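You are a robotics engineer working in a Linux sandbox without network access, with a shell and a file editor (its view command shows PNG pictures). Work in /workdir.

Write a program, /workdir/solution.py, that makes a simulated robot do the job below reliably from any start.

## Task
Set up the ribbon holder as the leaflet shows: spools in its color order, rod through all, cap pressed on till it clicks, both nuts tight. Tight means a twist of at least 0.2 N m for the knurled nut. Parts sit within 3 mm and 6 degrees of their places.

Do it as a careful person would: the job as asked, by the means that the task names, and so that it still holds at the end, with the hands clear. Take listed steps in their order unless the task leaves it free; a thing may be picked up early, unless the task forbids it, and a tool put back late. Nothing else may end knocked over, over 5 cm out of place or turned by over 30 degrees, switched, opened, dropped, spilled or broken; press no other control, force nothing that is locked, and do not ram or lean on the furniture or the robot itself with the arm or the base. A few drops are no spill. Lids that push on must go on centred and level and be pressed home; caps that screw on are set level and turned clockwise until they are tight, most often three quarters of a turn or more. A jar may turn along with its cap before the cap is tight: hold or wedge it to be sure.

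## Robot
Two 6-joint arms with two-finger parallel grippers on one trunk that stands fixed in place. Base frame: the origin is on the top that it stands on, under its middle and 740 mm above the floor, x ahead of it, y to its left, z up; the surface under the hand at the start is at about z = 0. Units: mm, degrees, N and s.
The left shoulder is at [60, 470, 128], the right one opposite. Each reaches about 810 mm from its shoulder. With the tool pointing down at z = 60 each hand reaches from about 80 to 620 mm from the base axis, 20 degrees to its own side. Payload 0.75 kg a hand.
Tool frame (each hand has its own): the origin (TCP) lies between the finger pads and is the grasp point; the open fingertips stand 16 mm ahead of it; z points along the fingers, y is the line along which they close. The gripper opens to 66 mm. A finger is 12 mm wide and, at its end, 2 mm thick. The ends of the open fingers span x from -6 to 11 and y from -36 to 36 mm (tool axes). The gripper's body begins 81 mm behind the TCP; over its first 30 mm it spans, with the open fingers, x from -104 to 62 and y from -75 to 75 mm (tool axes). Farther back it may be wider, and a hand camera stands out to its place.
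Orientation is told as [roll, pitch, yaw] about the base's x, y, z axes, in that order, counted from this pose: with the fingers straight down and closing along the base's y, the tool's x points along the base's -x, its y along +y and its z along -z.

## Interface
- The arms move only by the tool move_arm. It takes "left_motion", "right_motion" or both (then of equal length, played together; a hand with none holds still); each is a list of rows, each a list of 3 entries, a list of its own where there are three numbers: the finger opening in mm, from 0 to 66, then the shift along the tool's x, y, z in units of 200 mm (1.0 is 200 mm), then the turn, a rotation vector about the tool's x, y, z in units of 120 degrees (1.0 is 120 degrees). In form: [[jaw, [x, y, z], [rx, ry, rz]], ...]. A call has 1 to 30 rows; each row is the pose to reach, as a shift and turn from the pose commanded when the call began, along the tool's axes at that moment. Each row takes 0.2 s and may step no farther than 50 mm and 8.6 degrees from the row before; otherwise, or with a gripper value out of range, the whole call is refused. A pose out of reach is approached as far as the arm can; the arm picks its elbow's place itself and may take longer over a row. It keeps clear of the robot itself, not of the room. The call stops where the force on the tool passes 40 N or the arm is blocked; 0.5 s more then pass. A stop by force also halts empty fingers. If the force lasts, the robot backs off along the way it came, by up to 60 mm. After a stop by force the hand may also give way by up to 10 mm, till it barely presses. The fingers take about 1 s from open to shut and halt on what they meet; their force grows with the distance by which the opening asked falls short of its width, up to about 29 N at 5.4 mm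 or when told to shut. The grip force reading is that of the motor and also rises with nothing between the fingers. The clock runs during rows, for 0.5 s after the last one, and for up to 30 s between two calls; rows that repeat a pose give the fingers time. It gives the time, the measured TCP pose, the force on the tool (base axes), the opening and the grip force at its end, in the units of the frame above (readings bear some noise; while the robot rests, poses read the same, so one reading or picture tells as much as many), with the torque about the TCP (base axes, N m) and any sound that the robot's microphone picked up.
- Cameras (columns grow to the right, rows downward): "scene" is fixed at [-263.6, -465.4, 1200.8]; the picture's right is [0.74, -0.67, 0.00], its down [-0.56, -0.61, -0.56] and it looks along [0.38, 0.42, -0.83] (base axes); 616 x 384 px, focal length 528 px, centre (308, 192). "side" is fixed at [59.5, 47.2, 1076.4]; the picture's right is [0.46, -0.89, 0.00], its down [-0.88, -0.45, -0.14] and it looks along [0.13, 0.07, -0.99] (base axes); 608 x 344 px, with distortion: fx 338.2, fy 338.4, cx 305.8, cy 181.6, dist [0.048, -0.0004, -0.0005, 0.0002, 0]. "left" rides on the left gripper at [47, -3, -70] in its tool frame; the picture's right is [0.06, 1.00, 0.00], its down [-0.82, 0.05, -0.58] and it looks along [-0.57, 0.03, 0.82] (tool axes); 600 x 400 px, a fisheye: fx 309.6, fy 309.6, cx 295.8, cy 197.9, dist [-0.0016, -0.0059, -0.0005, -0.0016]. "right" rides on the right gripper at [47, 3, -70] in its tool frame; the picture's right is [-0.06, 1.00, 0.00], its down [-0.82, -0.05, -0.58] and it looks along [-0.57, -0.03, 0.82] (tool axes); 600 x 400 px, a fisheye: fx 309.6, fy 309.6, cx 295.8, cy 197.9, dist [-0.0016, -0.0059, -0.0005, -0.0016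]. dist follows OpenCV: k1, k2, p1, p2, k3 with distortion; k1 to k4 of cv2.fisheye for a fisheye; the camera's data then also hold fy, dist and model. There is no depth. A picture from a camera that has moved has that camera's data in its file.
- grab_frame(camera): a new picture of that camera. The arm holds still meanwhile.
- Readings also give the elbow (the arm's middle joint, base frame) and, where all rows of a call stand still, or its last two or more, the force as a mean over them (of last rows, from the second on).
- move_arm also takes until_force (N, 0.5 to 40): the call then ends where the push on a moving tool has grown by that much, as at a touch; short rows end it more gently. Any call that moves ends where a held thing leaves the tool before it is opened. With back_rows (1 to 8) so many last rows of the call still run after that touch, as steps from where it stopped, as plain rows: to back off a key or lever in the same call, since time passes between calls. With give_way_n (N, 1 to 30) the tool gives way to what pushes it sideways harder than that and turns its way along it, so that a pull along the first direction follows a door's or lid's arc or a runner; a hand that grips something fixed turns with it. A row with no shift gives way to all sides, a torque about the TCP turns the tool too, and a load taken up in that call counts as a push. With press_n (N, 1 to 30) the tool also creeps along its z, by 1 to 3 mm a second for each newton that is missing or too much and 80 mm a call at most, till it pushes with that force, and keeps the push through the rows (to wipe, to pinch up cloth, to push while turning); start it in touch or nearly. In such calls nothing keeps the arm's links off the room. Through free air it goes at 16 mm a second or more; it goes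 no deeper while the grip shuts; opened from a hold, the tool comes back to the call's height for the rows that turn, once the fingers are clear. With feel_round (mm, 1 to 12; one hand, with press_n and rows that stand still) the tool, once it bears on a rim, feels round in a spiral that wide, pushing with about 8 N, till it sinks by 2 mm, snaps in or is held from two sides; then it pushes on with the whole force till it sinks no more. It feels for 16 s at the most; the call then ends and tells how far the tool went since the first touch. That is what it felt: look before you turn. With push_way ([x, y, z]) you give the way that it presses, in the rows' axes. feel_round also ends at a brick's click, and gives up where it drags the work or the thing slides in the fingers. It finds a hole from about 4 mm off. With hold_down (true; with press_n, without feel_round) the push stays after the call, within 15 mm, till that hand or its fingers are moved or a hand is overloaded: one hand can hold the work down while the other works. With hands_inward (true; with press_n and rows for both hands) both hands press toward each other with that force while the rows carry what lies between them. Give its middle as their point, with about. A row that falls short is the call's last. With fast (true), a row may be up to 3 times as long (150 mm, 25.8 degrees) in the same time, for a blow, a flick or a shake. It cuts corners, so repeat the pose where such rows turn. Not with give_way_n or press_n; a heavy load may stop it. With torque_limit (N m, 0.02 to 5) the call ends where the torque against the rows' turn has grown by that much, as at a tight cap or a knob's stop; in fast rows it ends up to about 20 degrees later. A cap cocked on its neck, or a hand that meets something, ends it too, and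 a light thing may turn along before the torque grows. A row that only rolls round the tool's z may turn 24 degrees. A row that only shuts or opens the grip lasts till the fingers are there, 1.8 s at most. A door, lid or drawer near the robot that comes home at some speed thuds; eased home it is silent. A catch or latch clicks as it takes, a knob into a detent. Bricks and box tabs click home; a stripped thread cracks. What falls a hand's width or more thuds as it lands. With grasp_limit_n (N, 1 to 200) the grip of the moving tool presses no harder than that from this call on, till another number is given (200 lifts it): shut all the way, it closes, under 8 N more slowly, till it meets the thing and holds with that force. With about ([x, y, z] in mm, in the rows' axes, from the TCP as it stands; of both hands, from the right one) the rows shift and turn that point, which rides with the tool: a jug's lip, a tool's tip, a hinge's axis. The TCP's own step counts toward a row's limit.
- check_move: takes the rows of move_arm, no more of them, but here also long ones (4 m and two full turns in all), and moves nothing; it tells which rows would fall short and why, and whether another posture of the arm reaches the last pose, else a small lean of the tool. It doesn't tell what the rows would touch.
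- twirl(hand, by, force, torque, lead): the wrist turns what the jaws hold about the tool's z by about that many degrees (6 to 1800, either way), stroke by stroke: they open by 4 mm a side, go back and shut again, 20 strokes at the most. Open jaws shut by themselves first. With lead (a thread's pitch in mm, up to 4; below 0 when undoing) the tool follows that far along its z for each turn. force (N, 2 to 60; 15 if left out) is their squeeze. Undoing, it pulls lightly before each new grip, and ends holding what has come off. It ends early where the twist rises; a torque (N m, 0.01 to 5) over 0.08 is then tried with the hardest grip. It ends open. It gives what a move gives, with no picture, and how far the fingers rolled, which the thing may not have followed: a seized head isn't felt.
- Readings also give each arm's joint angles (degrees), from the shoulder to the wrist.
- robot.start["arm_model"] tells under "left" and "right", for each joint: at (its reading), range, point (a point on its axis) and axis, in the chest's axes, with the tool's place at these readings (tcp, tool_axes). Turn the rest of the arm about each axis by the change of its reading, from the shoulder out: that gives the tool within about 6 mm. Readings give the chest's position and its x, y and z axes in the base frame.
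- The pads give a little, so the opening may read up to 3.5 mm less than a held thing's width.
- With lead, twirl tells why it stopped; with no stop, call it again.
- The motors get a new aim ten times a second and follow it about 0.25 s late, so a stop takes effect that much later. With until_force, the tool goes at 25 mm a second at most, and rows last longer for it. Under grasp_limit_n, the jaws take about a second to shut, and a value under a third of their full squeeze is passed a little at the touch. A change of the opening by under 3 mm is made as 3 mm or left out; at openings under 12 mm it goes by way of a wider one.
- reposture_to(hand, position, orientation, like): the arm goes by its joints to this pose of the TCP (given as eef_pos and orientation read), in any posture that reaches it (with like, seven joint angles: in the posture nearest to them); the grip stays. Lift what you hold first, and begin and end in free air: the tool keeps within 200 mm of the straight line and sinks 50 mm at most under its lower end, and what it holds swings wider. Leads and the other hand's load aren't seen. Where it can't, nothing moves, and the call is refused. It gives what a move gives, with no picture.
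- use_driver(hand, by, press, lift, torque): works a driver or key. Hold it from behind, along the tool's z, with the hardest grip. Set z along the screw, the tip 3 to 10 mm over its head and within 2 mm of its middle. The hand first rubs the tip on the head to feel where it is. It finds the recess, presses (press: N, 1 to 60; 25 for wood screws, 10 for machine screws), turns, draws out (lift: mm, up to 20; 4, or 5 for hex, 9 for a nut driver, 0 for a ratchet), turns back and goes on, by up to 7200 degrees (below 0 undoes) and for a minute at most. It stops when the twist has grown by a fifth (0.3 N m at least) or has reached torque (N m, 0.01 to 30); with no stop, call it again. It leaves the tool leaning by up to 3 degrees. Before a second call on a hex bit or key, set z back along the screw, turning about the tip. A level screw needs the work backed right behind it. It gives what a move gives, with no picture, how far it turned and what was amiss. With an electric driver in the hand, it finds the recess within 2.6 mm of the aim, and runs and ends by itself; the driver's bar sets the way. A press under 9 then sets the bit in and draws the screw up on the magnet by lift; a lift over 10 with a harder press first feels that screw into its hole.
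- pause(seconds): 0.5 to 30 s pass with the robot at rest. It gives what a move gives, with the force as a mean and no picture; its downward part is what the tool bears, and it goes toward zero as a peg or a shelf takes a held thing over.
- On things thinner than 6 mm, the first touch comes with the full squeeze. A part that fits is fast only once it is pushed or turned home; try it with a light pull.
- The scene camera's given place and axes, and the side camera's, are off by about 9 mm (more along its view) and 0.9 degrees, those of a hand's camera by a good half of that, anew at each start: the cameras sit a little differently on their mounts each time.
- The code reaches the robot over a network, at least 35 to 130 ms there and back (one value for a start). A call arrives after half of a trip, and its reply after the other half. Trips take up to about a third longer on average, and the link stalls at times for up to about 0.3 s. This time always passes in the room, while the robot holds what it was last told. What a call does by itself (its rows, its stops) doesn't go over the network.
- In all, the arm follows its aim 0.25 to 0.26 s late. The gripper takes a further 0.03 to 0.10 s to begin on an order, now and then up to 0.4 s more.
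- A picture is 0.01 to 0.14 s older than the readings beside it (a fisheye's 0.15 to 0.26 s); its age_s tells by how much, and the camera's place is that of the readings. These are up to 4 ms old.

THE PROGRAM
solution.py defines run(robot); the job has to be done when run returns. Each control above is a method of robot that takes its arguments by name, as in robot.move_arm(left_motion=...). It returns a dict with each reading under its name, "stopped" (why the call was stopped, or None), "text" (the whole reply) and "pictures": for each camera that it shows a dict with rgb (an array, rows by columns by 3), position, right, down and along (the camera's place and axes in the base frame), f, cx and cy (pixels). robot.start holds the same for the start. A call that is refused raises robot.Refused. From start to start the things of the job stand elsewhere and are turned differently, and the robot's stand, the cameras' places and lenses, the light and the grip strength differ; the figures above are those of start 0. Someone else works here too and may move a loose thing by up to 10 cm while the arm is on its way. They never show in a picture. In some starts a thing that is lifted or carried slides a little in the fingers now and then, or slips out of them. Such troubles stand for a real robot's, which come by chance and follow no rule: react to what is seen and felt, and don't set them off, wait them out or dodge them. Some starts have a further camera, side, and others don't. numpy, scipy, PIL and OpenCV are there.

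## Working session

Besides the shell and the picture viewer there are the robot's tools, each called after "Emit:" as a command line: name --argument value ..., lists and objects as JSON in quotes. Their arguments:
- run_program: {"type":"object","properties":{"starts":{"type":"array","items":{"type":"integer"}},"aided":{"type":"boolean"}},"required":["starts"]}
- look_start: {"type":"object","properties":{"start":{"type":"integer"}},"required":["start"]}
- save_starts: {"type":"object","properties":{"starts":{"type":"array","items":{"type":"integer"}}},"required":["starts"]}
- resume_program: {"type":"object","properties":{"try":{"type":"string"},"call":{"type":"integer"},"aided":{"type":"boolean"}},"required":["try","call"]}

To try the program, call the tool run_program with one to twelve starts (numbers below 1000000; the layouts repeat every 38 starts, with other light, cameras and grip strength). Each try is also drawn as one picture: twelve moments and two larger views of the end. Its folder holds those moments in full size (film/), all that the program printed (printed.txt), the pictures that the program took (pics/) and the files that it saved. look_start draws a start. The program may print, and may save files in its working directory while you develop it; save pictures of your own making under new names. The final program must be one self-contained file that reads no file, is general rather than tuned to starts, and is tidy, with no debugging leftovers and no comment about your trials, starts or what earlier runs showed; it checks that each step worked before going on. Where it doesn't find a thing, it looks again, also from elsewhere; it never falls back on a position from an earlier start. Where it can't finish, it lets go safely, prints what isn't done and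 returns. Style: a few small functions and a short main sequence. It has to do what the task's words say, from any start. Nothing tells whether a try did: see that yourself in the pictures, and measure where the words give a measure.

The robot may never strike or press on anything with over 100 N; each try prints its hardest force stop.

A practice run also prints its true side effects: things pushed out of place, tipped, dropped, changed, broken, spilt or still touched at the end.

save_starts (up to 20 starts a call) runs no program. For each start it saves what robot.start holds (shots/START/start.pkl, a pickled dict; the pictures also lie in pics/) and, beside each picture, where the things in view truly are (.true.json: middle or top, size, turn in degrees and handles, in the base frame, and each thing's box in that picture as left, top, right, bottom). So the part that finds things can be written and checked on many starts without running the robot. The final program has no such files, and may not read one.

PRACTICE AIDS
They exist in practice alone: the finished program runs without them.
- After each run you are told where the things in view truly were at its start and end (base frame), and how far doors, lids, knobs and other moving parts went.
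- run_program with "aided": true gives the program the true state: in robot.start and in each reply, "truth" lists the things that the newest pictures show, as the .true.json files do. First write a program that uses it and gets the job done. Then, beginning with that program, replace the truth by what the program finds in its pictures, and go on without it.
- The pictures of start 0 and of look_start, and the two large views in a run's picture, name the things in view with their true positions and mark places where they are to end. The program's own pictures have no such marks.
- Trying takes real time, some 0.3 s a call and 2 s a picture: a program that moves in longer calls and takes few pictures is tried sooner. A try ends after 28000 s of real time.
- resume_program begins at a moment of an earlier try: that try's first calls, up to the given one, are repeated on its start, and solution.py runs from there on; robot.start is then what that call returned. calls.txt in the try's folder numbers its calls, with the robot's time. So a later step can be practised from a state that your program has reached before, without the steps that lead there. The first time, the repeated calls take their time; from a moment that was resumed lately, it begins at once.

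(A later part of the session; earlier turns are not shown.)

```bash
cd /workdir && cat src/a_geometry* src/b_shapes* src/c_parts*
```

```text
from collections import namedtuple
from copy import copy
from functools import lru_cache

import cv2
import numpy as np
from scipy.ndimage import gaussian_filter1d
from scipy.spatial import ConvexHull
from scipy.spatial.transform import Rotation

# ---------------------------------------------------------------- poses (4 x 4; mm and degrees)

X, Y, Z = np.eye(3)
DOWN = np.diag([-1.0, 1.0, -1.0, 1.0])


def pose(shift=(0, 0, 0), turn=(0, 0, 0)):
    """The pose with this position and rotation vector."""
    result = np.eye(4)
    result[:3, :3] = cv2.Rodrigues(np.radians(np.asarray(turn, float)))[0]
    result[:3, 3] = shift
    return result


def twist(frame):
    """Position and rotation vector of a pose, as six numbers."""
    return np.r_[frame[:3, 3], Rotation.from_matrix(frame[:3, :3]).as_rotvec(degrees=True)]


def inv(frame):
    return np.linalg.inv(frame)


def apply(frame, points):
    return np.asarray(points, float) @ frame[:3, :3].T + frame[:3, 3]


def unit(vector):
    return vector / (np.linalg.norm(vector, axis=-1, keepdims=True) + 1e-12)


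def norm(vector):
    return float(np.linalg.norm(vector))


def shifted(frame, shift):
    return pose(shift) @ frame


def heading(vector):
    return float(np.degrees(np.arctan2(vector[1], vector[0])))


def wrap(angle, period=360):
    return (angle + period / 2) % period - period / 2


def angle_between(a, b):
    return float(np.degrees(np.arccos(np.clip(unit(a) @ unit(b), -1, 1))))


# ---------------------------------------------------------------- shapes


def box(xs, ys, zs):
    return np.array([[x, y, z] for x in xs for y in ys for z in zs], float)


def circle(radius, sides=32):
    angles = np.arange(sides) * 2 * np.pi / sides
    return radius * np.c_[np.cos(angles), np.sin(angles)]


def lathe(axis, profile, at=(0, 0, 0), sides=32):
    """Corners of a convex body of revolution; profile lists (place along the axis, radius)."""
    return np.vstack([np.insert(circle(radius, sides), axis, place, axis=1) for place, radius in profile]) + at


def rounded(end, radius, fillet):
    """The profile of a cylinder's end with a rounded edge."""
    return [(end - np.sign(end) * fillet * (1 - sin), radius - fillet * (1 - cos)) for cos, sin in circle(1.0, 12)[:4]]


def plate(half_width, ys, bottom, top, top_radius, bottom_radius=0.0):
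    """Corners of an upright plate across y, with rounded corners."""
    arc = circle(1.0, 16)[:5]
    outline = np.vstack([[half_width - top_radius, top - top_radius] + arc * top_radius,
                         [half_width - bottom_radius, bottom + bottom_radius] + arc * [1, -1] * bottom_radius])
    return np.array([[side * x, y, z] for x, z in outline for side in (-1, 1) for y in ys])


def hull_edges(corners):
    """Face planes of a convex body, and its edges as (start, end, one face's normal, the other's)."""
    hull = ConvexHull(corners)
    edges = []
    for face, (triangle, others) in enumerate(zip(hull.simplices, hull.neighbors)):
        for k, other in enumerate(others):
            first, second = hull.equations[[face, other], :3]
            if other > face and first @ second < 0.9999:
                edges.append([*corners[np.delete(triangle, k)], first, second])
    return np.unique(hull.equations.round(6), axis=0), np.array(edges)


def rim_edges(axis, side, centre, radius):
    """The edges round the mouth of a hole in a face that looks along side * axis."""
    ring = lathe(axis, [(0, radius)], sides=16 if radius < 8 else 32)
    after = np.roll(ring, -1, axis=0)
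    normal = np.tile(np.eye(3)[axis] * side, (len(ring), 1))
    scale = radius / norm(ring[0] + after[0]) * 2
    return np.stack([ring * scale + centre, after * scale + centre, normal, -unit(ring + after)], axis=1)


def along_edges(edges, step):
    """Points spread along edges, and the edge of each."""
    counts = np.maximum(1, np.linalg.norm(edges[:, 1] - edges[:, 0], axis=1) / step).astype(int)
    part = np.concatenate([(np.arange(n) + 0.5) / n for n in counts])[:, None]
    index = np.repeat(np.arange(len(edges)), counts)
    return edges[index, 0] + part * (edges[index, 1] - edges[index, 0]), index


class Shape:
    """A rigid thing of convex bodies, with points along its edges; those of blank bodies are not looked for."""

    def __init__(self, colour, bodies, holes=(), blank=(), step=2.0):
        self.colour = colour
        self.solids, outlines = zip(*[hull_edges(body) for body in (*bodies, *blank)])
        self.corners = np.vstack([*bodies, *blank])
        self.skin = np.vstack([self.corners, along_edges(np.vstack(outlines), 4)[0]])
        self.bounds = self.corners.min(0), self.corners.max(0)
        rims = [rim_edges(*hole) for hole in holes]
        edges = np.vstack([*outlines[:len(bodies)], *rims])
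        points, index = along_edges(edges, step)
        start, end, first, second = edges[index].transpose(1, 0, 2)
        of_hole, aside = index >= len(edges) - sum(map(len, rims)), 0.3 * unit(first - second)
        keep = of_hole | (np.minimum(self.distances(points + aside), self.distances(points - aside)) > -0.01)
        self.points, self.tangents = points[keep], unit(end - start)[keep]
        self.faces, self.of_hole = np.stack([first, second], axis=1)[keep], of_hole[keep]
        self.sharp = (self.faces[:, 0] * self.faces[:, 1]).sum(1) < 0.8

    def distances(self, points):
        """How far points are outside the shape, at least."""
        return np.min([(points @ planes[:, :3].T + planes[:, 3]).max(1) for planes in self.solids], axis=0)

    def depth(self, eye, rays):
        """How far each ray goes from the eye, in its own lengths, until it meets the shape."""
        nearest = np.full(len(rays), np.inf)
        for planes in self.solids:
            slope = rays @ planes[:, :3].T
            reach = -(planes[:, :3] @ eye + planes[:, 3]) / np.where(np.abs(slope) < 1e-9, 1e-9, slope)
            enter = np.where(slope < -1e-9, reach, 0).max(1)
            leave = np.where(slope < -1e-9, np.inf, reach).min(1)
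            nearest = np.minimum(nearest, np.where(enter < leave, enter, np.inf))
        return nearest



def gap(first, second, enough=15.0):
    """The least distance between two things, each a shape and its pose; below zero if they overlap."""
    least = enough
    for (shape, frame), (other, other_frame) in ((first, second), (second, first)):
        points = apply(inv(other_frame) @ frame, shape.skin)
        points = points[((points > other.bounds[0] - enough) & (points < other.bounds[1] + enough)).all(1)]
        least = min(least, other.distances(points).min(initial=enough))
    return least

# ---------------------------------------------------------------- the parts
# The holder's frame lies on the table under the rod's middle; y runs along the rod, the studs stand at -x.

TABLE, FLOOR, RAIL_TOP, ROD_HEIGHT, WALL_TOP = -1.3, 10.0, 24.1, 39.0, 59.0
WALL_IN, WALL_OUT, PITCH, ROD_LENGTH = 93.15, 101.2, 38.0, 230.3
STUD_X, STUD_Y, COLLAR_TOP, STUD_TOP = -77.7, 82.2, 19.0, 39.0


def make_holder():
    bodies, blank, holes = [box((-98.3, 42.1), (-WALL_OUT, WALL_OUT), (0, FLOOR))], [], []
    for side in (-1, 1):
        bodies += [plate(42.1, (side * WALL_IN, side * WALL_OUT), FLOOR - 1, WALL_TOP, 8.4),
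                   box((-87.2, -63.4), (side * 100, side * 123.2), (0, 1.5)),
                   box((side * 35.2, side * 42.1), (-94, 94), (FLOOR - 1, RAIL_TOP))]
        bodies += [box((side * 26.25, side * 36), (bay * PITCH - 16.55, bay * PITCH + 16.55), (FLOOR - 1, RAIL_TOP))
                   for bay in range(-2, 3)]
        blank += [lathe(2, [(FLOOR, 8), (COLLAR_TOP, 8)], (STUD_X, side * STUD_Y, 0), 12),
                  lathe(2, [(FLOOR, 3.2), (STUD_TOP, 3.2)], (STUD_X, side * STUD_Y, 0), 8)]
        holes += [(1, side, (0, side * WALL_OUT, ROD_HEIGHT), 5.45), (1, -side, (0, side * WALL_IN, ROD_HEIGHT), 5.45)]
    return Shape('holder', bodies, holes, blank, step=2.5)


def finger_pair(opening, outline):
    """Two bodies; the outline lists corners of a finger's inner face as (x, z, thickness)."""
    return [np.array([[x, side * (opening / 2 + y), z] for x, z, thick in outline for y in (0, thick)])
            for side in (-1, 1)]


@lru_cache
def make_fingers(opening):
    """Both fingers in the tool's frame."""
    tips = finger_pair(opening, ((-1.3, 15.9, 1.5), (8.6, 15.9, 1.5), (22.3, -40, 17.3), (-11.4, -40, 17.3)))
    roots = finger_pair(opening - 1, ((-13, -34, 20), (23, -34, 20), (34, -50, 20), (34, -66, 20), (-20, -66, 20)))
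    return Shape('dark', tips, blank=roots, step=1.0)


def spins(axis, step):
    return [pose(turn=axis * angle) for angle in range(0, 360, step)]


def grip(centre, closing, tilt=0.0):
    """A tool pose in a part's frame: down on it, closing along a level heading, tilted about that line."""
    return pose(centre, Z * (closing - 90)) @ DOWN @ pose(turn=Y * tilt)


class Kind:
    """A kind of part.

    rests: ways to lie, each a pose over the ground with what then carries the part
    yaws, area: the headings to try, and the size of the patch of its first colour that gives it away
    symmetries: turns that leave it the same
    grips: tool poses in its frame, each with the width between the fingers and a cost
    lead: the shift from its seat at which putting it in begins
    rough: the shape as it looks from afar"""

    def __init__(self, name, shape, rests, yaws, area, symmetries, grips, lead, rough=None):
        self.name, self.shape, self.rests, self.yaws, self.area = name, shape, rests, yaws, area
        self.symmetries, self.grips, self.lead, self.rough = symmetries, grips, lead, rough or shape


def lying(height, turn=(0, 0, 0), support=None):
    return pose(Z * height, turn), support and Shape('wood', [box(*support)])


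def make_spool(colour):
    discs = [lathe(1, [(start, radius), (end, radius)], sides=40)
             for start, end, radius in ((-14.1, -12.8, 28), (-12.8, 12.8, 27), (12.8, 14.1, 28))]
    rings = [(1, side, (0, side * 14.1, 0), radius) for side in (-1, 1) for radius in (11.4, 13.5, 25.85)]
    shape = Shape(f'{colour} white', discs, rings)
    rough = Shape(colour, discs[1:2], [(1, side, (0, side * 12.8, 0), 11.8) for side in (-1, 1)])
    rests = [lying(33, support=((-30, 30), (-28, 28), (-33, -19))), lying(28), lying(14, X * 90)]
    grips = [(grip((0, 0, 0), 0, tilt) @ pose((-3, 0, -8)), 56, abs(tilt)) for tilt in (0, -45, 45)]
    grips += [(grip((0, 0, 20), 90) @ pose(-X * 3), 28, 30)]
    return Kind(f'{colour} spool', shape, rests, range(0, 180, 12), (500, 4500),
                [a @ b for a in spins(Y, 10) for b in spins(Z, 180)], grips, Z * 62, rough)


HOLDER = make_holder()
HAND = Shape('dark', [box((-18, 18), (-76, 76), (-95, -68)), box((18, 64), (-14, 14), (-88, -64)),
                      box((-114, -30), (-33, 33), (-132, -84)), box((-40, 40), (-40, 40), (-220, -92))], step=50)
LEAFLET = Shape('white', [np.array([[x, y, z] for x, z in ((0, 0), (193, 0), (152, 265)) for y in (-210, 210)])], step=5)
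SPOOLS = {colour: make_spool(colour) for colour in ('red', 'orange', 'yellow', 'green', 'blue')}
DIVIDER = Kind(
    'divider',
    Shape('white', [plate(34.6, (-2.1, 2.1), -28, 16, 7.5, 1)], [(1, s, (0, s * 2.1, 0), 7.2) for s in (-1, 1)], step=1.5),
    [lying(33, support=((-30, 30), (-17, 17), (-33, -17))), lying(28), lying(2, X * 90)], range(0, 180, 6), (150, 9000),
    spins(Z, 180),
    [(grip((0, 0, 8), 90, tilt) @ pose((-3, 0, -6)), 4, 0) for tilt in (0, -15, 15, -30, 30)], Z * 28)
ROD = Kind(
    'rod',
    Shape('dark white steel', [lathe(1, [*rounded(-12, 10.85, 2.2), (11.3, 10.85)]),
                               lathe(1, [(10, 4.85), (221, 4.85), (ROD_LENGTH, 2.4)], sides=24)]),
    [lying(22, support=((-16, 16), (20, 195), (-22, 2))), lying(11, X * -1.6)], range(0, 360, 3), (250, 1200),
    spins(Y, 10),
    [(grip((0, 0, 0), 180, tilt) @ pose((-3, 0, -7)), 22, cost) for tilt, cost in ((-15, 35), (-25, 0), (-35, 0), (-45, 0), (-55, 0))],
    Y * -239 + Z * 8)
CAP = Kind(
    'cap',
    Shape('dark', [lathe(1, [(-11.5, 11.6), *rounded(11.5, 11.6, 4.1)])], [(1, -1, (0, -11.5, 0), 5.5)], step=1),
    [lying(11.3), lying(12, X * -90)], range(-90, 90, 15), (250, 1200),
    spins(Y, 10),
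    [(grip((0, 2, 0), closing, way * tilt) @ pose((-3, 0, -8)), 22, cost)
     for closing, way, cost in ((0, -1, 0), (180, 1, 40)) for tilt in (25, 35, 50)], Y * 32)
BAR = Kind(
    'guide bar',
    Shape('pink', [box((-9, 9), (-97.1, 97.1), (-5.4, 5.4))],
          [(2, side, (0, end * STUD_Y, side * 5.4), 3.55) for side in (-1, 1) for end in (-1, 1)]),
    [lying(5.5), lying(9, Y * 90)], range(0, 180, 3), (1000, 6500),
    [a @ b for a in spins(Y, 180) for b in spins(Z, 180)],
    [(grip((0, along, -2.5), 180, tilt) @ pose(-Z * (16 + abs(tilt) / 8)), 18, abs(along - 20) / 4)
     for along in (20, 0, 45, -25, -50) for tilt in (0, -15, 15, -30, 30)], Z * 34)
NUT = Kind(
    'nut',
    Shape('brass', [lathe(2, [(-4.3, 13.25), (4.3, 13.25)])], [(2, 1, (0, 0, 4.3), 3.1)],
          blank=[lathe(2, [(-8.7, 6), (-4, 6)], sides=8)], step=1),
    [lying(8.7)], [0], (250, 1200),
    spins(Z, 15),
    [(grip((0, 0, -5), 90, tilt) @ pose(-Z * (16 + abs(tilt) / 8)), 26.5, tilt * 5) for tilt in (0, 20, 40)], Z * 23)
PARTS = {BAR: 1, NUT: 2, **{spool: 1 for spool in SPOOLS.values()}, ROD: 1, CAP: 1, DIVIDER: 4}
```

```bash
cd /workdir && cat src/d_vision*
```

```text
# ---------------------------------------------------------------- pictures

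# hue from, hue to, least and most saturation, least and most brightness (the table's is 1)
COLOURS = {
    'holder': (105, 165, 0.12, 0.6, 0.12, 9),
    'pink': (320, 355, 0.2, 0.7, 0.2, 9),
    'brass': (33, 52, 0.58, 2, 0.15, 1.3),
    'white': (5, 80, 0.025, 0.38, 0.45, 9),
    'dark': (0, 360, -1, 0.3, -1, 0.53),
    'steel': (0, 360, -1, 0.045, -1, 9),
    'red': (348, 372, 0.4, 2, 0.2, 9),
    'orange': (13, 28, 0.58, 2, 0.5, 9),
    'yellow': (36, 58, 0.45, 2, 0.3, 9),
    'green': (112, 165, 0.36, 2, 0.15, 9),
    'blue': (203, 235, 0.36, 2, 0.2, 9),
}
TABLE_RGB = np.array([0.92, 0.98, 1.0])


def ramp(value, edge, width):
    return np.clip((value - edge) / width + 0.5, 0, 1)


class Picture:
    """A hand camera's picture, white-balanced, with the camera's pose and what hides parts of it."""

    def __init__(self, data, frame, gains):
        self.data, self.frame, self.hiding = data, frame, []
        self.rgb = data['rgb'].astype(np.float32) * np.float32(gains)
        shades = self.rgb[::3, ::3].reshape(-1, 3) / TABLE_RGB
        table = shades[(np.ptp(shades, axis=1) < 0.07 * shades[:, 1]) & (shades[:, 1] > 0.45), 1]
        if len(table) > 1500:
            self.rgb /= np.median(table)
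        self.hsv = cv2.cvtColor(cv2.GaussianBlur(self.rgb, (0, 0), 0.8), cv2.COLOR_RGB2HSV)
        self.focal = np.array([data['f'], data['fy']])
        self.centre = np.array([data['cx'], data['cy']])
        self.masks = {}
        self.clear = np.zeros(self.rgb.shape[:2], np.float32)
        cv2.circle(self.clear, tuple(self.centre.astype(int).tolist()), int(self.focal[0]) - 4, 1.0, -1)
        cv2.rectangle(self.clear, (0, 0), (self.clear.shape[1] - 1, self.clear.shape[0] - 1), 0.0, 7)

    def bend(self, angle):
        return angle * (1 + sum(k * angle ** (2 * n + 2) for n, k in enumerate(self.data['dist'])))

    def project(self, points):
        local = apply(inv(self.frame), points)
        radius = np.hypot(local[..., 0], local[..., 1]) + 1e-9
        angle = np.minimum(np.arctan2(radius, local[..., 2]), 1.4)
        return local[..., :2] * (self.bend(angle) / radius)[..., None] * self.focal + self.centre

    def rays(self, pixels):
        offset = (np.asarray(pixels, float) - self.centre) / self.focal
        angle = bent = np.linalg.norm(offset, axis=-1, keepdims=True)
        for _ in range(4):
            angle = angle + bent - self.bend(angle)
        return np.concatenate([unit(offset) * np.sin(angle), np.cos(angle)], axis=-1) @ self.frame[:3, :3].T

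    def at_height(self, pixels, height):
        rays = self.rays(pixels)
        return self.frame[:3, 3] + rays * (height - self.frame[2, 3]) / np.minimum(rays[..., 2:], -1e-3)

    def slant(self, points):
        """The angle from the vertical at which the camera sees points."""
        return np.degrees(np.arccos(unit(self.frame[:3, 3] - points)[..., 2]))

    def covered(self, shape, frame):
        """Which pixels a shape covers."""
        rows, columns = self.clear.shape
        rays = self.rays(np.mgrid[1.5:columns:4, 1.5:rows:4].T.reshape(-1, 2)) @ frame[:3, :3]
        hit = np.isfinite(shape.depth(apply(inv(frame), self.frame[:3, 3]), rays))
        return cv2.dilate(cv2.resize(np.float32(hit).reshape(-1, columns // 4), (columns, rows)), None, iterations=2)

    def shows(self, pixels):
        return sample(self.clear, pixels) > 0.6

    def unhidden(self, points, things):
        """Which points lie behind none of the things."""
        free = np.ones(len(points), bool)
        for shape, frame in things:
            eye = apply(inv(frame), self.frame[:3, 3])
            free[free] = shape.depth(eye, apply(inv(frame), points[free]) - eye) > 0.995
        return free

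    def mask(self, colour):
        """How well each pixel matches a colour, from 0 to 1."""
        if ' ' in colour and colour not in self.masks:
            self.masks[colour] = np.max([self.mask(each) for each in colour.split()], axis=0)
        if colour not in self.masks:
            hue, saturation, value = cv2.split(self.hsv)
            low, high, pale, deep, dim, bright = COLOURS[colour]
            fits = ramp(saturation, pale, 0.02 + 0.2 * abs(pale)) * ramp(-saturation, -deep, 0.08)
            fits *= ramp(value, dim, 0.1) * ramp(-value, -bright, 0.15)
            if high - low < 360:
                fits *= ramp(-np.abs(wrap(hue - (low + high) / 2)), (low - high) / 2, 8)
            if colour == 'dark':
                fits *= 1 - self.mask('holder')
            self.masks[colour] = fits.astype(np.float32)
        return self.masks[colour]


def sample(image, pixels):
    if pixels.size == 0:
        return np.zeros(pixels.shape[:-1] + image.shape[2:], np.float32)
    grid = np.float32(pixels).reshape(-1, pixels.shape[-2], 2)
    values = cv2.remap(image, grid, None, cv2.INTER_LINEAR, borderMode=cv2.BORDER_REPLICATE)
    return values.reshape(pixels.shape[:-1] + image.shape[2:])


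# ---------------------------------------------------------------- fitting shapes to edges


def visible_edges(picture, shape, frame, outline_only):
    """Edge points that should show: their indices, pixels, outward normals and which lie on the outline."""
    eye = apply(inv(frame), picture.frame[:3, 3])
    facing = (shape.faces * unit(eye - shape.points)[:, None]).sum(2)
    contour = (facing.prod(1) < 0) & (outline_only | (facing.max(1) > 0.12 * shape.sharp)) & ~shape.of_hole
    crease = shape.sharp & (facing.min(1) > 0.2) | shape.of_hole & (facing[:, 0] > 0.2)
    index = np.flatnonzero(contour if outline_only else contour | crease)
    index = index[picture.unhidden(apply(frame, shape.points[index]), [(shape, frame)])]
    points = apply(frame, shape.points[index])
    pixels = picture.project(points)
    along = unit(picture.project(points + 0.1 * shape.tangents[index] @ frame[:3, :3].T) - pixels)
    normals = along[:, ::-1] * [1, -1]
    outward = picture.project(points + 0.1 * shape.faces[index].sum(1) @ frame[:3, :3].T) - pixels
    normals *= np.sign((normals * outward).sum(1))[:, None]
    beyond = picture.rays(pixels + 3 * normals) @ frame[:3, :3]
    outline = contour[index] & np.isinf(shape.depth(eye, beyond))
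    keep = outline if outline_only else np.ones(len(index), bool)
    return index[keep], pixels[keep], normals[keep], outline[keep]


def match_edges(picture, shape, frame, reach):
    """Looks up to reach pixels across each edge; returns points, pixels found, normals and weights."""
    coarse = reach > 5
    edges = visible_edges(picture, shape, frame, coarse)
    seen = picture.shows(edges[1]) & picture.unhidden(apply(frame, shape.points[edges[0]]), picture.hiding)
    index, pixels, normals, outline = (part[seen] for part in edges)
    if len(index) == 0:
        return np.zeros((0, 3)), pixels, normals, np.zeros(0)
    stride = 1.0 if coarse else 0.5
    steps = np.arange(-reach - 3, reach + 3.1, stride)
    lines = pixels[:, None] + steps[:, None] * normals[:, None]
    fits = sample(picture.mask(shape.colour), lines)
    before, after = np.roll(fits, int(2.5 / stride), 1), np.roll(fits, -int(2.5 / stride), 1)
    if coarse:
        strength = -gaussian_filter1d(fits, 1.5, axis=1, order=1) * 0.5
    else:
        along = normals[:, None, ::-1] * [1, -1]
        colours = sum(sample(picture.rgb, lines + k * along) for k in (-1.2, 0, 1.2)) / 3
        slope = gaussian_filter1d(colours, 1.4, axis=1, order=1) / stride
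        grey = slope.mean(2)
        strength = np.sqrt(grey ** 2 + 3 * ((slope - grey[..., None]) ** 2).sum(2))
    peak = (strength >= np.roll(strength, 1, 1)) & (strength > np.roll(strength, -1, 1)) & (np.abs(steps) <= reach)
    gate = np.where(outline[:, None], np.clip(1.5 * (before - after), 0, 1), np.maximum(before, after))
    if 'steel' in shape.colour and not coarse:
        gate = np.maximum(gate, 0.7)
    score = np.minimum(strength, 0.12) * gate * peak * picture.shows(lines)
    rows, best = np.arange(len(index)), np.clip((score * np.exp(-(steps / reach) ** 2)).argmax(1), 1, len(steps) - 2)
    low, top, high = (strength[rows, best + k] for k in (-1, 0, 1))
    offset = steps[best] + stride * np.clip(0.5 * (high - low) / (2 * top - low - high + 1e-9), -1, 1)
    return shape.points[index], pixels + offset[:, None] * normals, normals, ramp(score[rows, best], 0.035, 0.05)


def edge_system(picture, matches, frame, pivot):
    """Edge misses in pixels, and how they change as the thing moves about the pivot."""
    local, found, normals, _ = matches
    points = apply(frame, local)
    pixels = picture.project(points)
    pull = np.stack([((picture.project(points + 0.01 * axis) - pixels) * normals).sum(1) * 100
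                     for axis in pivot[:3, :3].T], axis=1)
    turn = np.cross(apply(inv(pivot), points), pull) * np.pi / 180
    return ((found - pixels) * normals).sum(1), np.c_[pull, turn]


class Fit:
    """A fitted pose, the share of edges that agree with it, their number and what they tell about it."""

    def __init__(self, frame, share, count, information):
        self.frame, self.share, self.count, self.information = frame, share, count, information


def fit(shape, pictures, guess, sigma, reaches=(12, 8, 4, 3, 2), pivot=None):
    """Moves a shape from a guess onto its edges; sigma is the guess's doubt along and about the pivot's axes."""
    pivot = guess if pivot is None else pivot
    offset, prior, change = inv(pivot) @ guess, np.diag(1.0 / np.square(sigma)), np.zeros(6)
    for reach in reaches:
        matches = [match_edges(picture, shape, pivot @ offset, reach) for picture in pictures]
        trust = np.concatenate([match[3] for match in matches])
        for scale in (0.6, 0.35, 0.25):
            systems = [edge_system(p, m, pivot @ offset, pivot) for p, m in zip(pictures, matches)]
            miss, slope = (np.concatenate(part) for part in zip(*systems))
            weight = trust / (1 + (miss / (scale * reach)) ** 2) ** 2 / max(1.0, reach / 3) ** 2
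            information = slope.T @ (slope * weight[:, None])
            step = np.linalg.solve(information + prior, slope.T @ (weight * miss) - prior @ change)
            change += step
            pivot = pivot @ pose(step[:3], step[3:])
    agree = int(((np.abs(miss) < 1.0) & (trust > 0.3)).sum())
    return Fit(pivot @ offset, agree / max(1, len(miss)), agree, information)


def outline_scores(shape, picture, frame, shifts):
    """For each shift of a pose: how well the outline frames the shape's colour, and how much of it shows."""
    index, _, normals, _ = visible_edges(picture, shape, frame, True)
    if len(index) < 8:
        return np.zeros((2, len(shifts)))
    some = slice(None, None, 1 + len(index) // 70)
    pixels = picture.project(apply(frame, shape.points[index[some]]) + shifts[:, None])
    mask, shown = picture.mask(shape.colour), picture.shows(pixels)
    contrast = sum(sample(mask, pixels - k * normals[some]) - sample(mask, pixels + k * normals[some]) for k in (1.5, 4))
    return (contrast * shown).mean(1) / 2, shown.mean(1)


def level_grid(span, stride):
    steps = np.arange(-span, span + 0.1, stride)
    return np.array([[x, y, 0] for x in steps for y in steps])


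def seek(shape, pictures, guess, shifts, yaws=(0,), most=1):
    """The shifts and turns of a guess, apart from each other, whose outlines best frame the shape's colour."""
    frames = [pose(guess[:3, 3], Z * yaw) @ shifted(guess, -guess[:3, 3]) for yaw in yaws]
    scores = np.array([sum(outline_scores(shape, picture, frame, shifts)[0] for picture in pictures)
                       for frame in frames])
    best = []
    while len(best) < most and (not best or scores.max() > 0.2):
        turn, place = np.unravel_index(scores.argmax(), scores.shape)
        best.append(shifted(frames[turn], shifts[place]))
        scores[:, np.linalg.norm(shifts - shifts[place], axis=1) < 25] = -1
    return best


def blobs(picture, colour, height):
    """For each patch of a colour, the 3 mm cells that it would cover if it lay at that height."""
    mask = cv2.morphologyEx(np.uint8(picture.mask(colour) * picture.clear > 0.5), cv2.MORPH_OPEN, np.ones((3, 3)))
    count, labels = cv2.connectedComponents(cv2.morphologyEx(mask, cv2.MORPH_CLOSE, np.ones((7, 7))))
    for label in range(1, count):
        points = picture.at_height(np.argwhere(labels == label)[:, ::-1], height)
        points = points[picture.slant(points) < 52]
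        if len(points) > 40:
            cells = np.unique((points[:, :2] / 3).round(), axis=0) * 3
            yield np.c_[cells, np.zeros(len(cells))]


def contrast(shape, pictures, frame):
    """How well a shape's outline frames its colour in the pictures, up to 1."""
    framed, shown = sum(np.ravel(outline_scores(shape, picture, frame, np.zeros((1, 3)))) for picture in pictures)
    return framed / max(shown, 0.5)


def refit(kind, pictures, guess, doubt=5.0):
    """Fits a resting part anew; returns a score up to 1 and its pose."""
    points = apply(guess, kind.rough.points[::5])
    pictures = [picture for picture in pictures if picture.shows(picture.project(points)).mean() > 0.4]
    pictures.sort(key=lambda picture: picture.slant(points.mean(0)))
    pictures = pictures[:1] + [picture for picture in pictures[1:2] if picture.slant(points.mean(0)) < 40]
    if not pictures:
        return 0.0, guess
    nearest = min(norm(picture.frame[:3, 3] - guess[:3, 3]) for picture in pictures)
    reaches = [reach for reach in (30, 20, 12, 8, 6) if reach < 600 * doubt / nearest] + [4, 3, 2]
    sigma = doubt, doubt, 1, 0.3, 0.3, 8
    found = fit(kind.rough, pictures, guess, sigma, reaches, pose(guess[:3, 3]))
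    if nearest < 160 and kind.shape is not kind.rough:
        found = fit(kind.shape, pictures, found.frame, sigma, (4, 3, 2), pose(found.frame[:3, 3]))
    return found.share * contrast(kind.rough, pictures, found.frame), found.frame


def sightings(kind, rest, pictures, ground):
    """Where the pictures may show a part that rests in this way, as (score, pose)."""
    patches = [(picture.slant(cells.mean(0)), picture, cells) for picture in pictures
               for cells in blobs(picture, kind.rough.colour.split()[0], rest[2, 3]) if kind.area[0] < 9 * len(cells) < kind.area[1]]
    tried = []
    for _, picture, cells in sorted(patches, key=lambda patch: patch[0]):
        middle = cells.mean(0)
        if ground(middle) is None or sum(norm(middle - other) < 10 for other in tried) > 1:
            continue
        tried.append(middle)
        shifts = (cells - middle)[::1 + len(cells) // 300]
        for guess in seek(kind.rough, [picture], shifted(rest, middle + Z * ground(middle)), shifts, kind.yaws, 4):
            if contrast(kind.rough, [picture], guess) > 0.2:
                yield refit(kind, pictures, guess)


def table_gains(rgb):
    """Gains that give the table, which fills most of a picture's upper part, its known colour."""
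    pixels = np.float32(rgb[10:140, 60:540]).reshape(-1, 3) + 1
    plain = (pixels.min(1) > 0.62 * pixels.max(1)) & (pixels.max(1) > 60) & (pixels[:, 2] > 0.9 * pixels[:, 1])
    return TABLE_RGB / np.median(pixels[plain] if plain.sum() > 2000 else pixels, axis=0)
```

```bash
cd /workdir && cat src/e_arm* src/f_calib*
```

```text
# ---------------------------------------------------------------- an arm

JOINTS = [0, 1, 3, 4, 5, 6]
OPEN = 66.0
STIFFNESS = np.array([2.6, 6.0, 6.5, 1.3, 2.5, 1.0])  # N m for each degree that a joint trails its command
HOLDER_NEAR = np.array([345.0, 110.0, 0.0])
UPPER_ARM, ELBOW_LIMIT = 306.0, 446.0  # the elbow keeps this side of a y at which it would near the wall


class Trouble(Exception):
    """A step did not work."""


def rotation_of(columns, position):
    frame = pose(position)
    frame[:3, :3] = Rotation.from_matrix(np.transpose(columns)).as_matrix()
    return frame


def lag(angles, way):
    """How far a command must lie beyond joint angles: for the arm's weight, and for friction the way they go."""
    sin, cos = (f(np.radians([angles[1] + 11, angles[1] + angles[2], angles[3], angles[4]])) for f in (np.sin, np.cos))
    reach = 1.04 * sin[0] + 0.75 * sin[1] + 0.23 * (sin[1] * cos[3] + cos[1] * sin[3] * cos[2])
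    sag = np.array([0, -reach, -0.37 * sin[1], 0.53 * sin[1] * sin[2] * sin[3], 0, 0])
    return sag + way * np.array([0.14, 0.38 + 0.52 * abs(reach), 0.32, 0.14, 0.2, 0.17])


class Arm:
    """One arm, with its joint errors, its friction and its camera's place."""

    def __init__(self, robot, side):
        self.robot, self.side, self.other = robot, side, None
        model = robot.start['arm_model'][side]
        self.chest = rotation_of(robot.start['chest axes'], robot.start['chest position'])
        self.axes, self.points = unit(np.array(model['axis'])[JOINTS]), np.array(model['point'])[JOINTS]
        self.rest, self.limits = np.array(model['at'])[JOINTS], np.array(model['range'])[JOINTS].T
        self.home = rotation_of(model['tool_axes'], model['tcp'])
        self.base = pose(-HOLDER_NEAR)
        self.offsets = np.zeros(6)
        self.trims, self.lost = np.zeros((2, 6)), True
        self.jaw, self.thing, self.held, self.width, self.snapped = OPEN, None, None, 0.0, False
        self.note(robot.start)
        self.command = self.angles.copy()
        data = robot.start['pictures'][side]
        camera = rotation_of([data['right'], data['down'], data['along']], data['position'])
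        self.mount = inv(self.forward(self.angles)) @ self.base @ camera
        self.gains = table_gains(data['rgb'])

    def chain(self, angles):
        """The tool's pose at these joint angles, and how it moves per degree of each joint."""
        frame, axes, points = self.base @ self.chest, [], []
        for axis, point, change in zip(self.axes, self.points, angles - self.rest):
            turn = pose(turn=axis * change)
            turn[:3, 3] = point - turn[:3, :3] @ point
            frame = frame @ turn
            axes.append(frame[:3, :3] @ axis)
            points.append(apply(frame, point))
        frame = frame @ self.home
        return frame, np.c_[np.radians(np.cross(axes, frame[:3, 3] - np.array(points))), axes].T

    def forward(self, angles):
        return self.chain(angles)[0]

    def solve(self, goal, angles):
        """Joint angles for a pose, found from the given ones; None if it is out of reach."""
        for _ in range(40):
            frame, slopes = self.chain(angles)
            miss = np.r_[goal[:3, 3] - frame[:3, 3], twist(goal @ inv(frame))[3:]]
            if norm(miss) < 0.002:
                return angles
            step = np.linalg.solve(slopes.T @ slopes + 1e-4 * np.eye(6), slopes.T @ miss)
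            angles = angles + step / max(1.0, np.abs(step[:5]).max() / 15)
            angles[2] = max(angles[2], 4.0)
        return None

    def posture(self, goal, margin=8):
        """Joint angles for a true pose, well inside their ranges; None if there are none."""
        offset = apply(inv(self.base @ self.chest), goal[:3, 3]) - self.points[1]
        swing = self.rest[0] + self.axes[0, 2] * wrap(heading(offset) - heading(self.points[4] - self.points[1]))
        angles = self.solve(goal, np.array([swing, 15, 80, 0, 80, 0]))
        if angles is None:
            return None
        angles[5] = wrap(angles[5])
        slack = np.minimum(angles - self.offsets - self.limits[0], self.limits[1] - angles + self.offsets)
        return angles if slack.min() > margin and slack[2] > 2 * margin and angles[4] > 15 else None

    def clears_wall(self, angles):
        """Whether the elbow, which leans back when the hand is near the shoulder, keeps off the wall on the left."""
        if angles is None or angles[1] < -34:
            return False
        swing, lean = np.radians([angles[0], -11 - angles[1]])
        return self.shoulder[1] + UPPER_ARM * np.sin(lean) * np.sin(swing) < ELBOW_LIMIT

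    def note(self, reply):
        self.reply = reply
        turn = Rotation.from_euler('xyz', reply[f'{self.side}_orientation'], degrees=True).as_rotvec(degrees=True)
        read = np.array(reply[f'{self.side}_joint angles'])[JOINTS]
        frame, slopes = self.chain(read)
        told = self.base @ pose(reply[f'{self.side}_eef_pos'], turn) @ DOWN
        miss = np.r_[told[:3, 3] - frame[:3, 3], twist(told @ inv(frame))[3:]]
        weights = np.repeat([1 / 0.13, 1 / 0.04], 3) ** 2
        self.angles = read + np.linalg.solve(slopes.T * weights @ slopes + np.eye(6) / 0.035 ** 2,
                                             slopes.T * weights @ miss)
        self.opening = reply[f'{self.side}_opening']
        self.force, self.torque = (np.array(reply[f'{self.side}_{name}']) for name in ('force', 'ft_torque'))

    @property
    def shoulder(self):
        return apply(self.base @ self.chest, self.points[1])

    @property
    def tool(self):
        """Where the tool truly is."""
        return self.forward(self.angles + self.offsets)

    def rows(self, commands):
        start = inv(self.forward(self.command))
        steps = [twist(start @ self.forward(command)) for command in commands]
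        for before, step in zip(steps, steps[1:]):
            step[3:] -= 360 * unit(step[3:]) * (norm(step[3:] - before[3:]) > 180)
        return {f'{self.side}_motion': [[self.jaw, (step[:3] / 200).tolist(), (step[3:] / 120).tolist()] for step in steps]}

    def play(self, commands, **options):
        """Sends a list of joint commands as rows of move_arm, and minds that the hand keeps what it holds."""
        for first in range(0, len(commands), 30):
            batch = commands[first:first + 30]
            self.note(self.robot.move_arm(**self.rows(batch), **options))
            self.command = batch[-1]
            self.snapped |= 'snap' in self.reply['text'] or 'click' in self.reply['text']
            if self.reply['stopped']:
                log('STOPPED', self.side, self.reply['stopped'])
                for arm in (self, self.other):
                    arm.lose_track(self.reply)
                break
        if self.thing and ('left the tool' in (self.reply['stopped'] or '') or self.opening < 0.4 * self.width):
            log('DROP', self.thing.kind.name, self.opening, self.width, twist(self.tool))
            thing, self.thing = self.thing, None
            raise Trouble(f'the {thing.kind.name} slipped out of the fingers')

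    def lose_track(self, reply):
        """Guesses the command after the robot has changed it by itself."""
        self.note(reply)
        self.command, self.lost = self.ahead(self.angles), True

    def ahead(self, angles, way=0):
        """The command that brings the joints to these readings if they come that way."""
        return angles + lag(angles, way) + (self.trims[0] * (1 + way) + self.trims[1] * (1 - way)) / 2

    def path(self, start, goal, speed):
        """True joint angles, row by row, along a straight line; big turns go the way the wrist allows."""
        frame = self.forward(start)
        change = twist(inv(frame) @ goal)
        swings = norm(change[3:]) > 25 or norm(change[:3]) > 200
        end = self.posture(goal, 3) if swings else self.solve(goal, start)
        if end is None:
            raise Trouble(f'the {self.side} arm does not reach {goal[:3, 3].round()}')
        turn = np.abs(end - start)[3:].max() if swings else 0
        count = int(np.ceil(max(norm(change[:3]) / speed, norm(change[3:]) / 6, turn / 6, 1)))
        route = []
        for part in np.arange(1, count + 1) / count:
            between = start + part * (end - start)
            waypoint = self.forward(between) if swings else frame @ pose(turn=part * change[3:])
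            waypoint[:3, 3] = frame[:3, 3] + part * (goal[:3, 3] - frame[:3, 3])
            exact = self.solve(waypoint, between)
            route.append(between if exact is None else exact)
        return route

    def route(self, goals, speed=30):
        """Joint readings, row by row, from here through true poses."""
        route = [self.angles + self.offsets]
        for goal in goals:
            route += self.path(route[-1], goal, speed)
        return np.array(route) - self.offsets

    def accepts(self, route):
        """Whether the robot would follow a route without coming too near itself."""
        rows = self.rows(route[np.linspace(0, len(route) - 1, 31).round().astype(int)[1:]])
        return 'every row is in reach' in self.robot.check_move(**rows)['text']

    def drive(self, route, learn=True, **options):
        """Follows joint readings with commands that lead them; in free air it learns by how much they must."""
        anchor, ways, run = route[0], [np.zeros(6)], np.zeros(6)
        for angles in route[1:]:
            moves = np.abs(angles - anchor) > 0.08
            way = np.where(moves, np.sign(angles - anchor), ways[-1])
            run = run * (way == ways[-1]) + np.abs(angles - anchor) * moves
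            anchor = np.where(moves, angles, anchor)
            ways.append(way)
        commands = [self.ahead(angles, way) for angles, way in zip(route, [ways[1], *ways[1:]])]
        self.play(self.bridged(commands + commands[-1:]), **options)
        if learn and not self.lost:
            miss = np.clip(route[-1] - self.angles, -0.6, 0.6) * (run > 0.5)
            self.trims = np.clip(self.trims + 0.2 * miss * [ways[-1] > 0, ways[-1] < 0], -0.7, 0.7)

    def move(self, *goals, speed=30, **options):
        """Takes the tool through true poses; speed is mm a row."""
        self.drive(self.route(goals, speed), **options)

    def press(self, force, rows=4):
        """Pushes from where the tool is with about this force, in N along the holder's axes."""
        load = np.degrees(self.chain(self.angles)[1][:3].T @ force) / 1000
        goal = self.ahead(self.angles) + load / STIFFNESS
        self.play(self.bridged([*np.linspace(self.command, goal, rows + 1)[1:], goal]))

    def spin(self, angle):
        """Turns the last joint alone."""
        angles = np.linspace(self.command[5], angle, int(abs(angle - self.command[5]) / 20) + 3)[1:]
        self.play([np.r_[self.command[:5], each] for each in angles])

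    def run_up(self, goal, back, tolerance=1.0, tries=3):
        """Comes to a pose in free air from some way back, again while it misses that line."""
        for _ in range(tries):
            self.move(shifted(goal, back), goal, speed=4)
            if norm(np.cross(self.tool[:3, 3] - goal[:3, 3], unit(back))) < tolerance:
                break
        log('  run up', _ + 1, self.tool[:3, 3] - goal[:3, 3])

    def bridged(self, commands):
        """The commands, with more put in wherever a step is too long for one row."""
        result = [self.command]
        for command in commands:
            step = twist(inv(self.forward(result[-1])) @ self.forward(command))
            count = int(max(norm(step[:3]) / 45, norm(step[3:]) / 8)) + 1
            result += list(np.linspace(result[-1], command, count + 1)[1:])
        return result[1:]

    def restart(self, goal=None):
        """Goes to a pose in free air by an absolute order, so that the commanded pose is known again."""
        angles = self.ahead(self.angles if goal is None else self.posture(goal, 3) - self.offsets)
        frame = inv(self.base) @ self.forward(angles)
        turn = Rotation.from_matrix((frame @ DOWN)[:3, :3]).as_euler('xyz', degrees=True)
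        try:
            self.note(self.robot.reposture_to(hand=self.side, position=frame[:3, 3].tolist(), orientation=turn.tolist(),
                                              like=np.insert(angles, 2, 0).tolist()))
        except self.robot.Refused as refusal:
            log('RESTART REFUSED', refusal)
            return False
        self.command, self.lost = angles, False
        return True

    def set_jaw(self, opening):
        self.jaw = float(np.clip(opening, 0, OPEN))
        self.play(self.bridged([self.ahead(self.angles)] * 2))

    def settle(self, seconds=0.6):
        self.note(self.robot.pause(seconds=seconds))

    def look(self):
        self.settle()
        data = self.robot.grab_frame(camera=self.side)['pictures'][self.side]
        return self.picture(data)

    def picture(self, data):
        """A picture of this hand's camera, with the fingers masked."""
        picture = Picture(data, self.tool @ self.mount, self.gains)
        picture.clear *= 1 - picture.covered(make_fingers(max(round(self.opening), 1)), self.tool)
        return picture


# ---------------------------------------------------------------- calibration on the holder

ORIGIN = np.eye(4)
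# the tool's yaw, its lean sideways and towards the shoulder, and its distance from the holder
CALIBRATION_VIEWS = ((0, 0, 0, 190), (50, -15, 0, 130), (100, 10, 10, 150), (30, 20, 20, 110),
                     (-40, 0, 25, 170), (-90, -15, 0, 120), (-45, 15, 0, 100), (10, -10, 5, 100))
# doubts about the base's pose, the joint readings and the camera's mount
CALIBRATION_DOUBT = np.r_[100, 100, 5, 0.7, 0.7, 20, [0.6] * 3, [3] * 3, [5] * 3, [0.5] * 3]


def hand_pose(position, yaw=0.0, lean=(0, 0, 0)):
    """The tool pointing down, turned by yaw, then leaned by a rotation vector."""
    return pose(position, lean) @ pose(turn=Z * yaw) @ DOWN


def backed(frame, distance):
    return frame @ pose(-Z * distance)


class Calibration:
    """Finds where an arm stands in the holder's frame, its joints' errors and its camera's mount."""

    def __init__(self, arm):
        self.arm, self.base, self.mount = arm, arm.base, arm.mount
        self.state, self.sightings = np.zeros(18), {}

    def adopt(self, state):
        self.arm.base = pose(state[:3], state[3:6]) @ self.base
        self.arm.offsets = state[6:12].copy()
        self.arm.mount = pose(state[12:15], state[15:]) @ self.mount

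    def misses(self, state):
        self.adopt(state)
        arm, result = self.arm, [state / CALIBRATION_DOUBT]
        for angles, seen, scale in self.sightings.values():
            tool = ORIGIN if angles is None else arm.forward(angles + arm.offsets)
            result.append(scale @ twist(inv(tool @ arm.mount @ seen)))
        return np.concatenate(result)

    def add(self, angles, picture, found, floor):
        """Takes in a sighting of the holder, or of the fingers if there are no joint angles."""
        doubt = 9 * inv(found.information + 1e-3 * np.eye(6)) + np.diag(np.repeat(floor, 3) ** 2)
        self.sightings[picture] = angles, inv(picture.frame) @ found.frame, np.linalg.cholesky(inv(doubt)).T
        for _ in range(3):
            miss = self.misses(self.state)
            slopes = np.array([self.misses(self.state + step) - miss for step in 0.01 * np.eye(18)]) * 100
            weight = np.r_[np.ones(18), 1 / np.hypot(1, miss[18:] / 3)]
            self.state -= np.linalg.solve(slopes * weight @ slopes.T, slopes * weight @ miss)
        self.adopt(self.state)

    def see_holder(self, angles, picture):
        picture.frame = self.arm.forward(angles + self.arm.offsets) @ self.arm.mount
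        found = fit(HOLDER, [picture], ORIGIN, (6, 6, 6, 2, 2, 2), (20, 12, 8, 4, 3, 2))
        for span, turn in ((24, 8), (90, 24)):
            if found.share < 0.75:
                guess = seek(HOLDER, [picture], ORIGIN, level_grid(span, span / 12), np.arange(-turn, turn + 1, 4))[0]
                other = fit(HOLDER, [picture], guess, (15, 15, 15, 4, 4, 4), (20, 12, 12, 8, 4, 4, 3, 2))
                found = max(found, other, key=lambda each: each.count)
        if found.share > 0.6 and found.count > 100:
            self.add(angles, picture, found, (0.2, 0.08))

    def see_fingers(self, picture):
        picture = Picture(picture.data, self.arm.mount, self.arm.gains)
        found = fit(make_fingers(self.arm.opening), [picture], ORIGIN, (5, 5, 5, 1, 1, 2), (30, 20, 12, 8, 4, 3, 2))
        if found.share > 0.5:
            self.add(None, picture, found, (0.3, 0.4))

    def run(self):
        arm, views = self.arm, []
        target = np.array([-20, np.sign(arm.shoulder[1]) * 25, 30])
        for yaw, sideways, least, distance in CALIBRATION_VIEWS:
            out = unit((target - arm.shoulder) * [1, 1, 0])
            yaw = heading(out) + yaw * np.sign(arm.shoulder[1])
            tools = [backed(hand_pose(target, yaw, np.cross(out, Z) * lean + out * sideways), distance)
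                     for lean in range(least, 46, 5)]
            tools = [tool for tool in tools if arm.posture(tool, 12) is not None and tool[2, 3] > 105]
            if tools:
                arm.move(tools[0])
                picture = arm.look()
                views.append((arm.angles, picture))
                self.see_holder(*views[-1])
        for angles, picture in views[:3]:
            self.see_fingers(picture)
            self.see_holder(angles, picture)
        if sum(picture in self.sightings for _, picture in views) < 4:
            raise Trouble(f'the {arm.side} camera does not find the holder')
        log(len(self.sightings), self.state, 'rms', np.sqrt((self.misses(self.state)[18:] ** 2).mean()))
```

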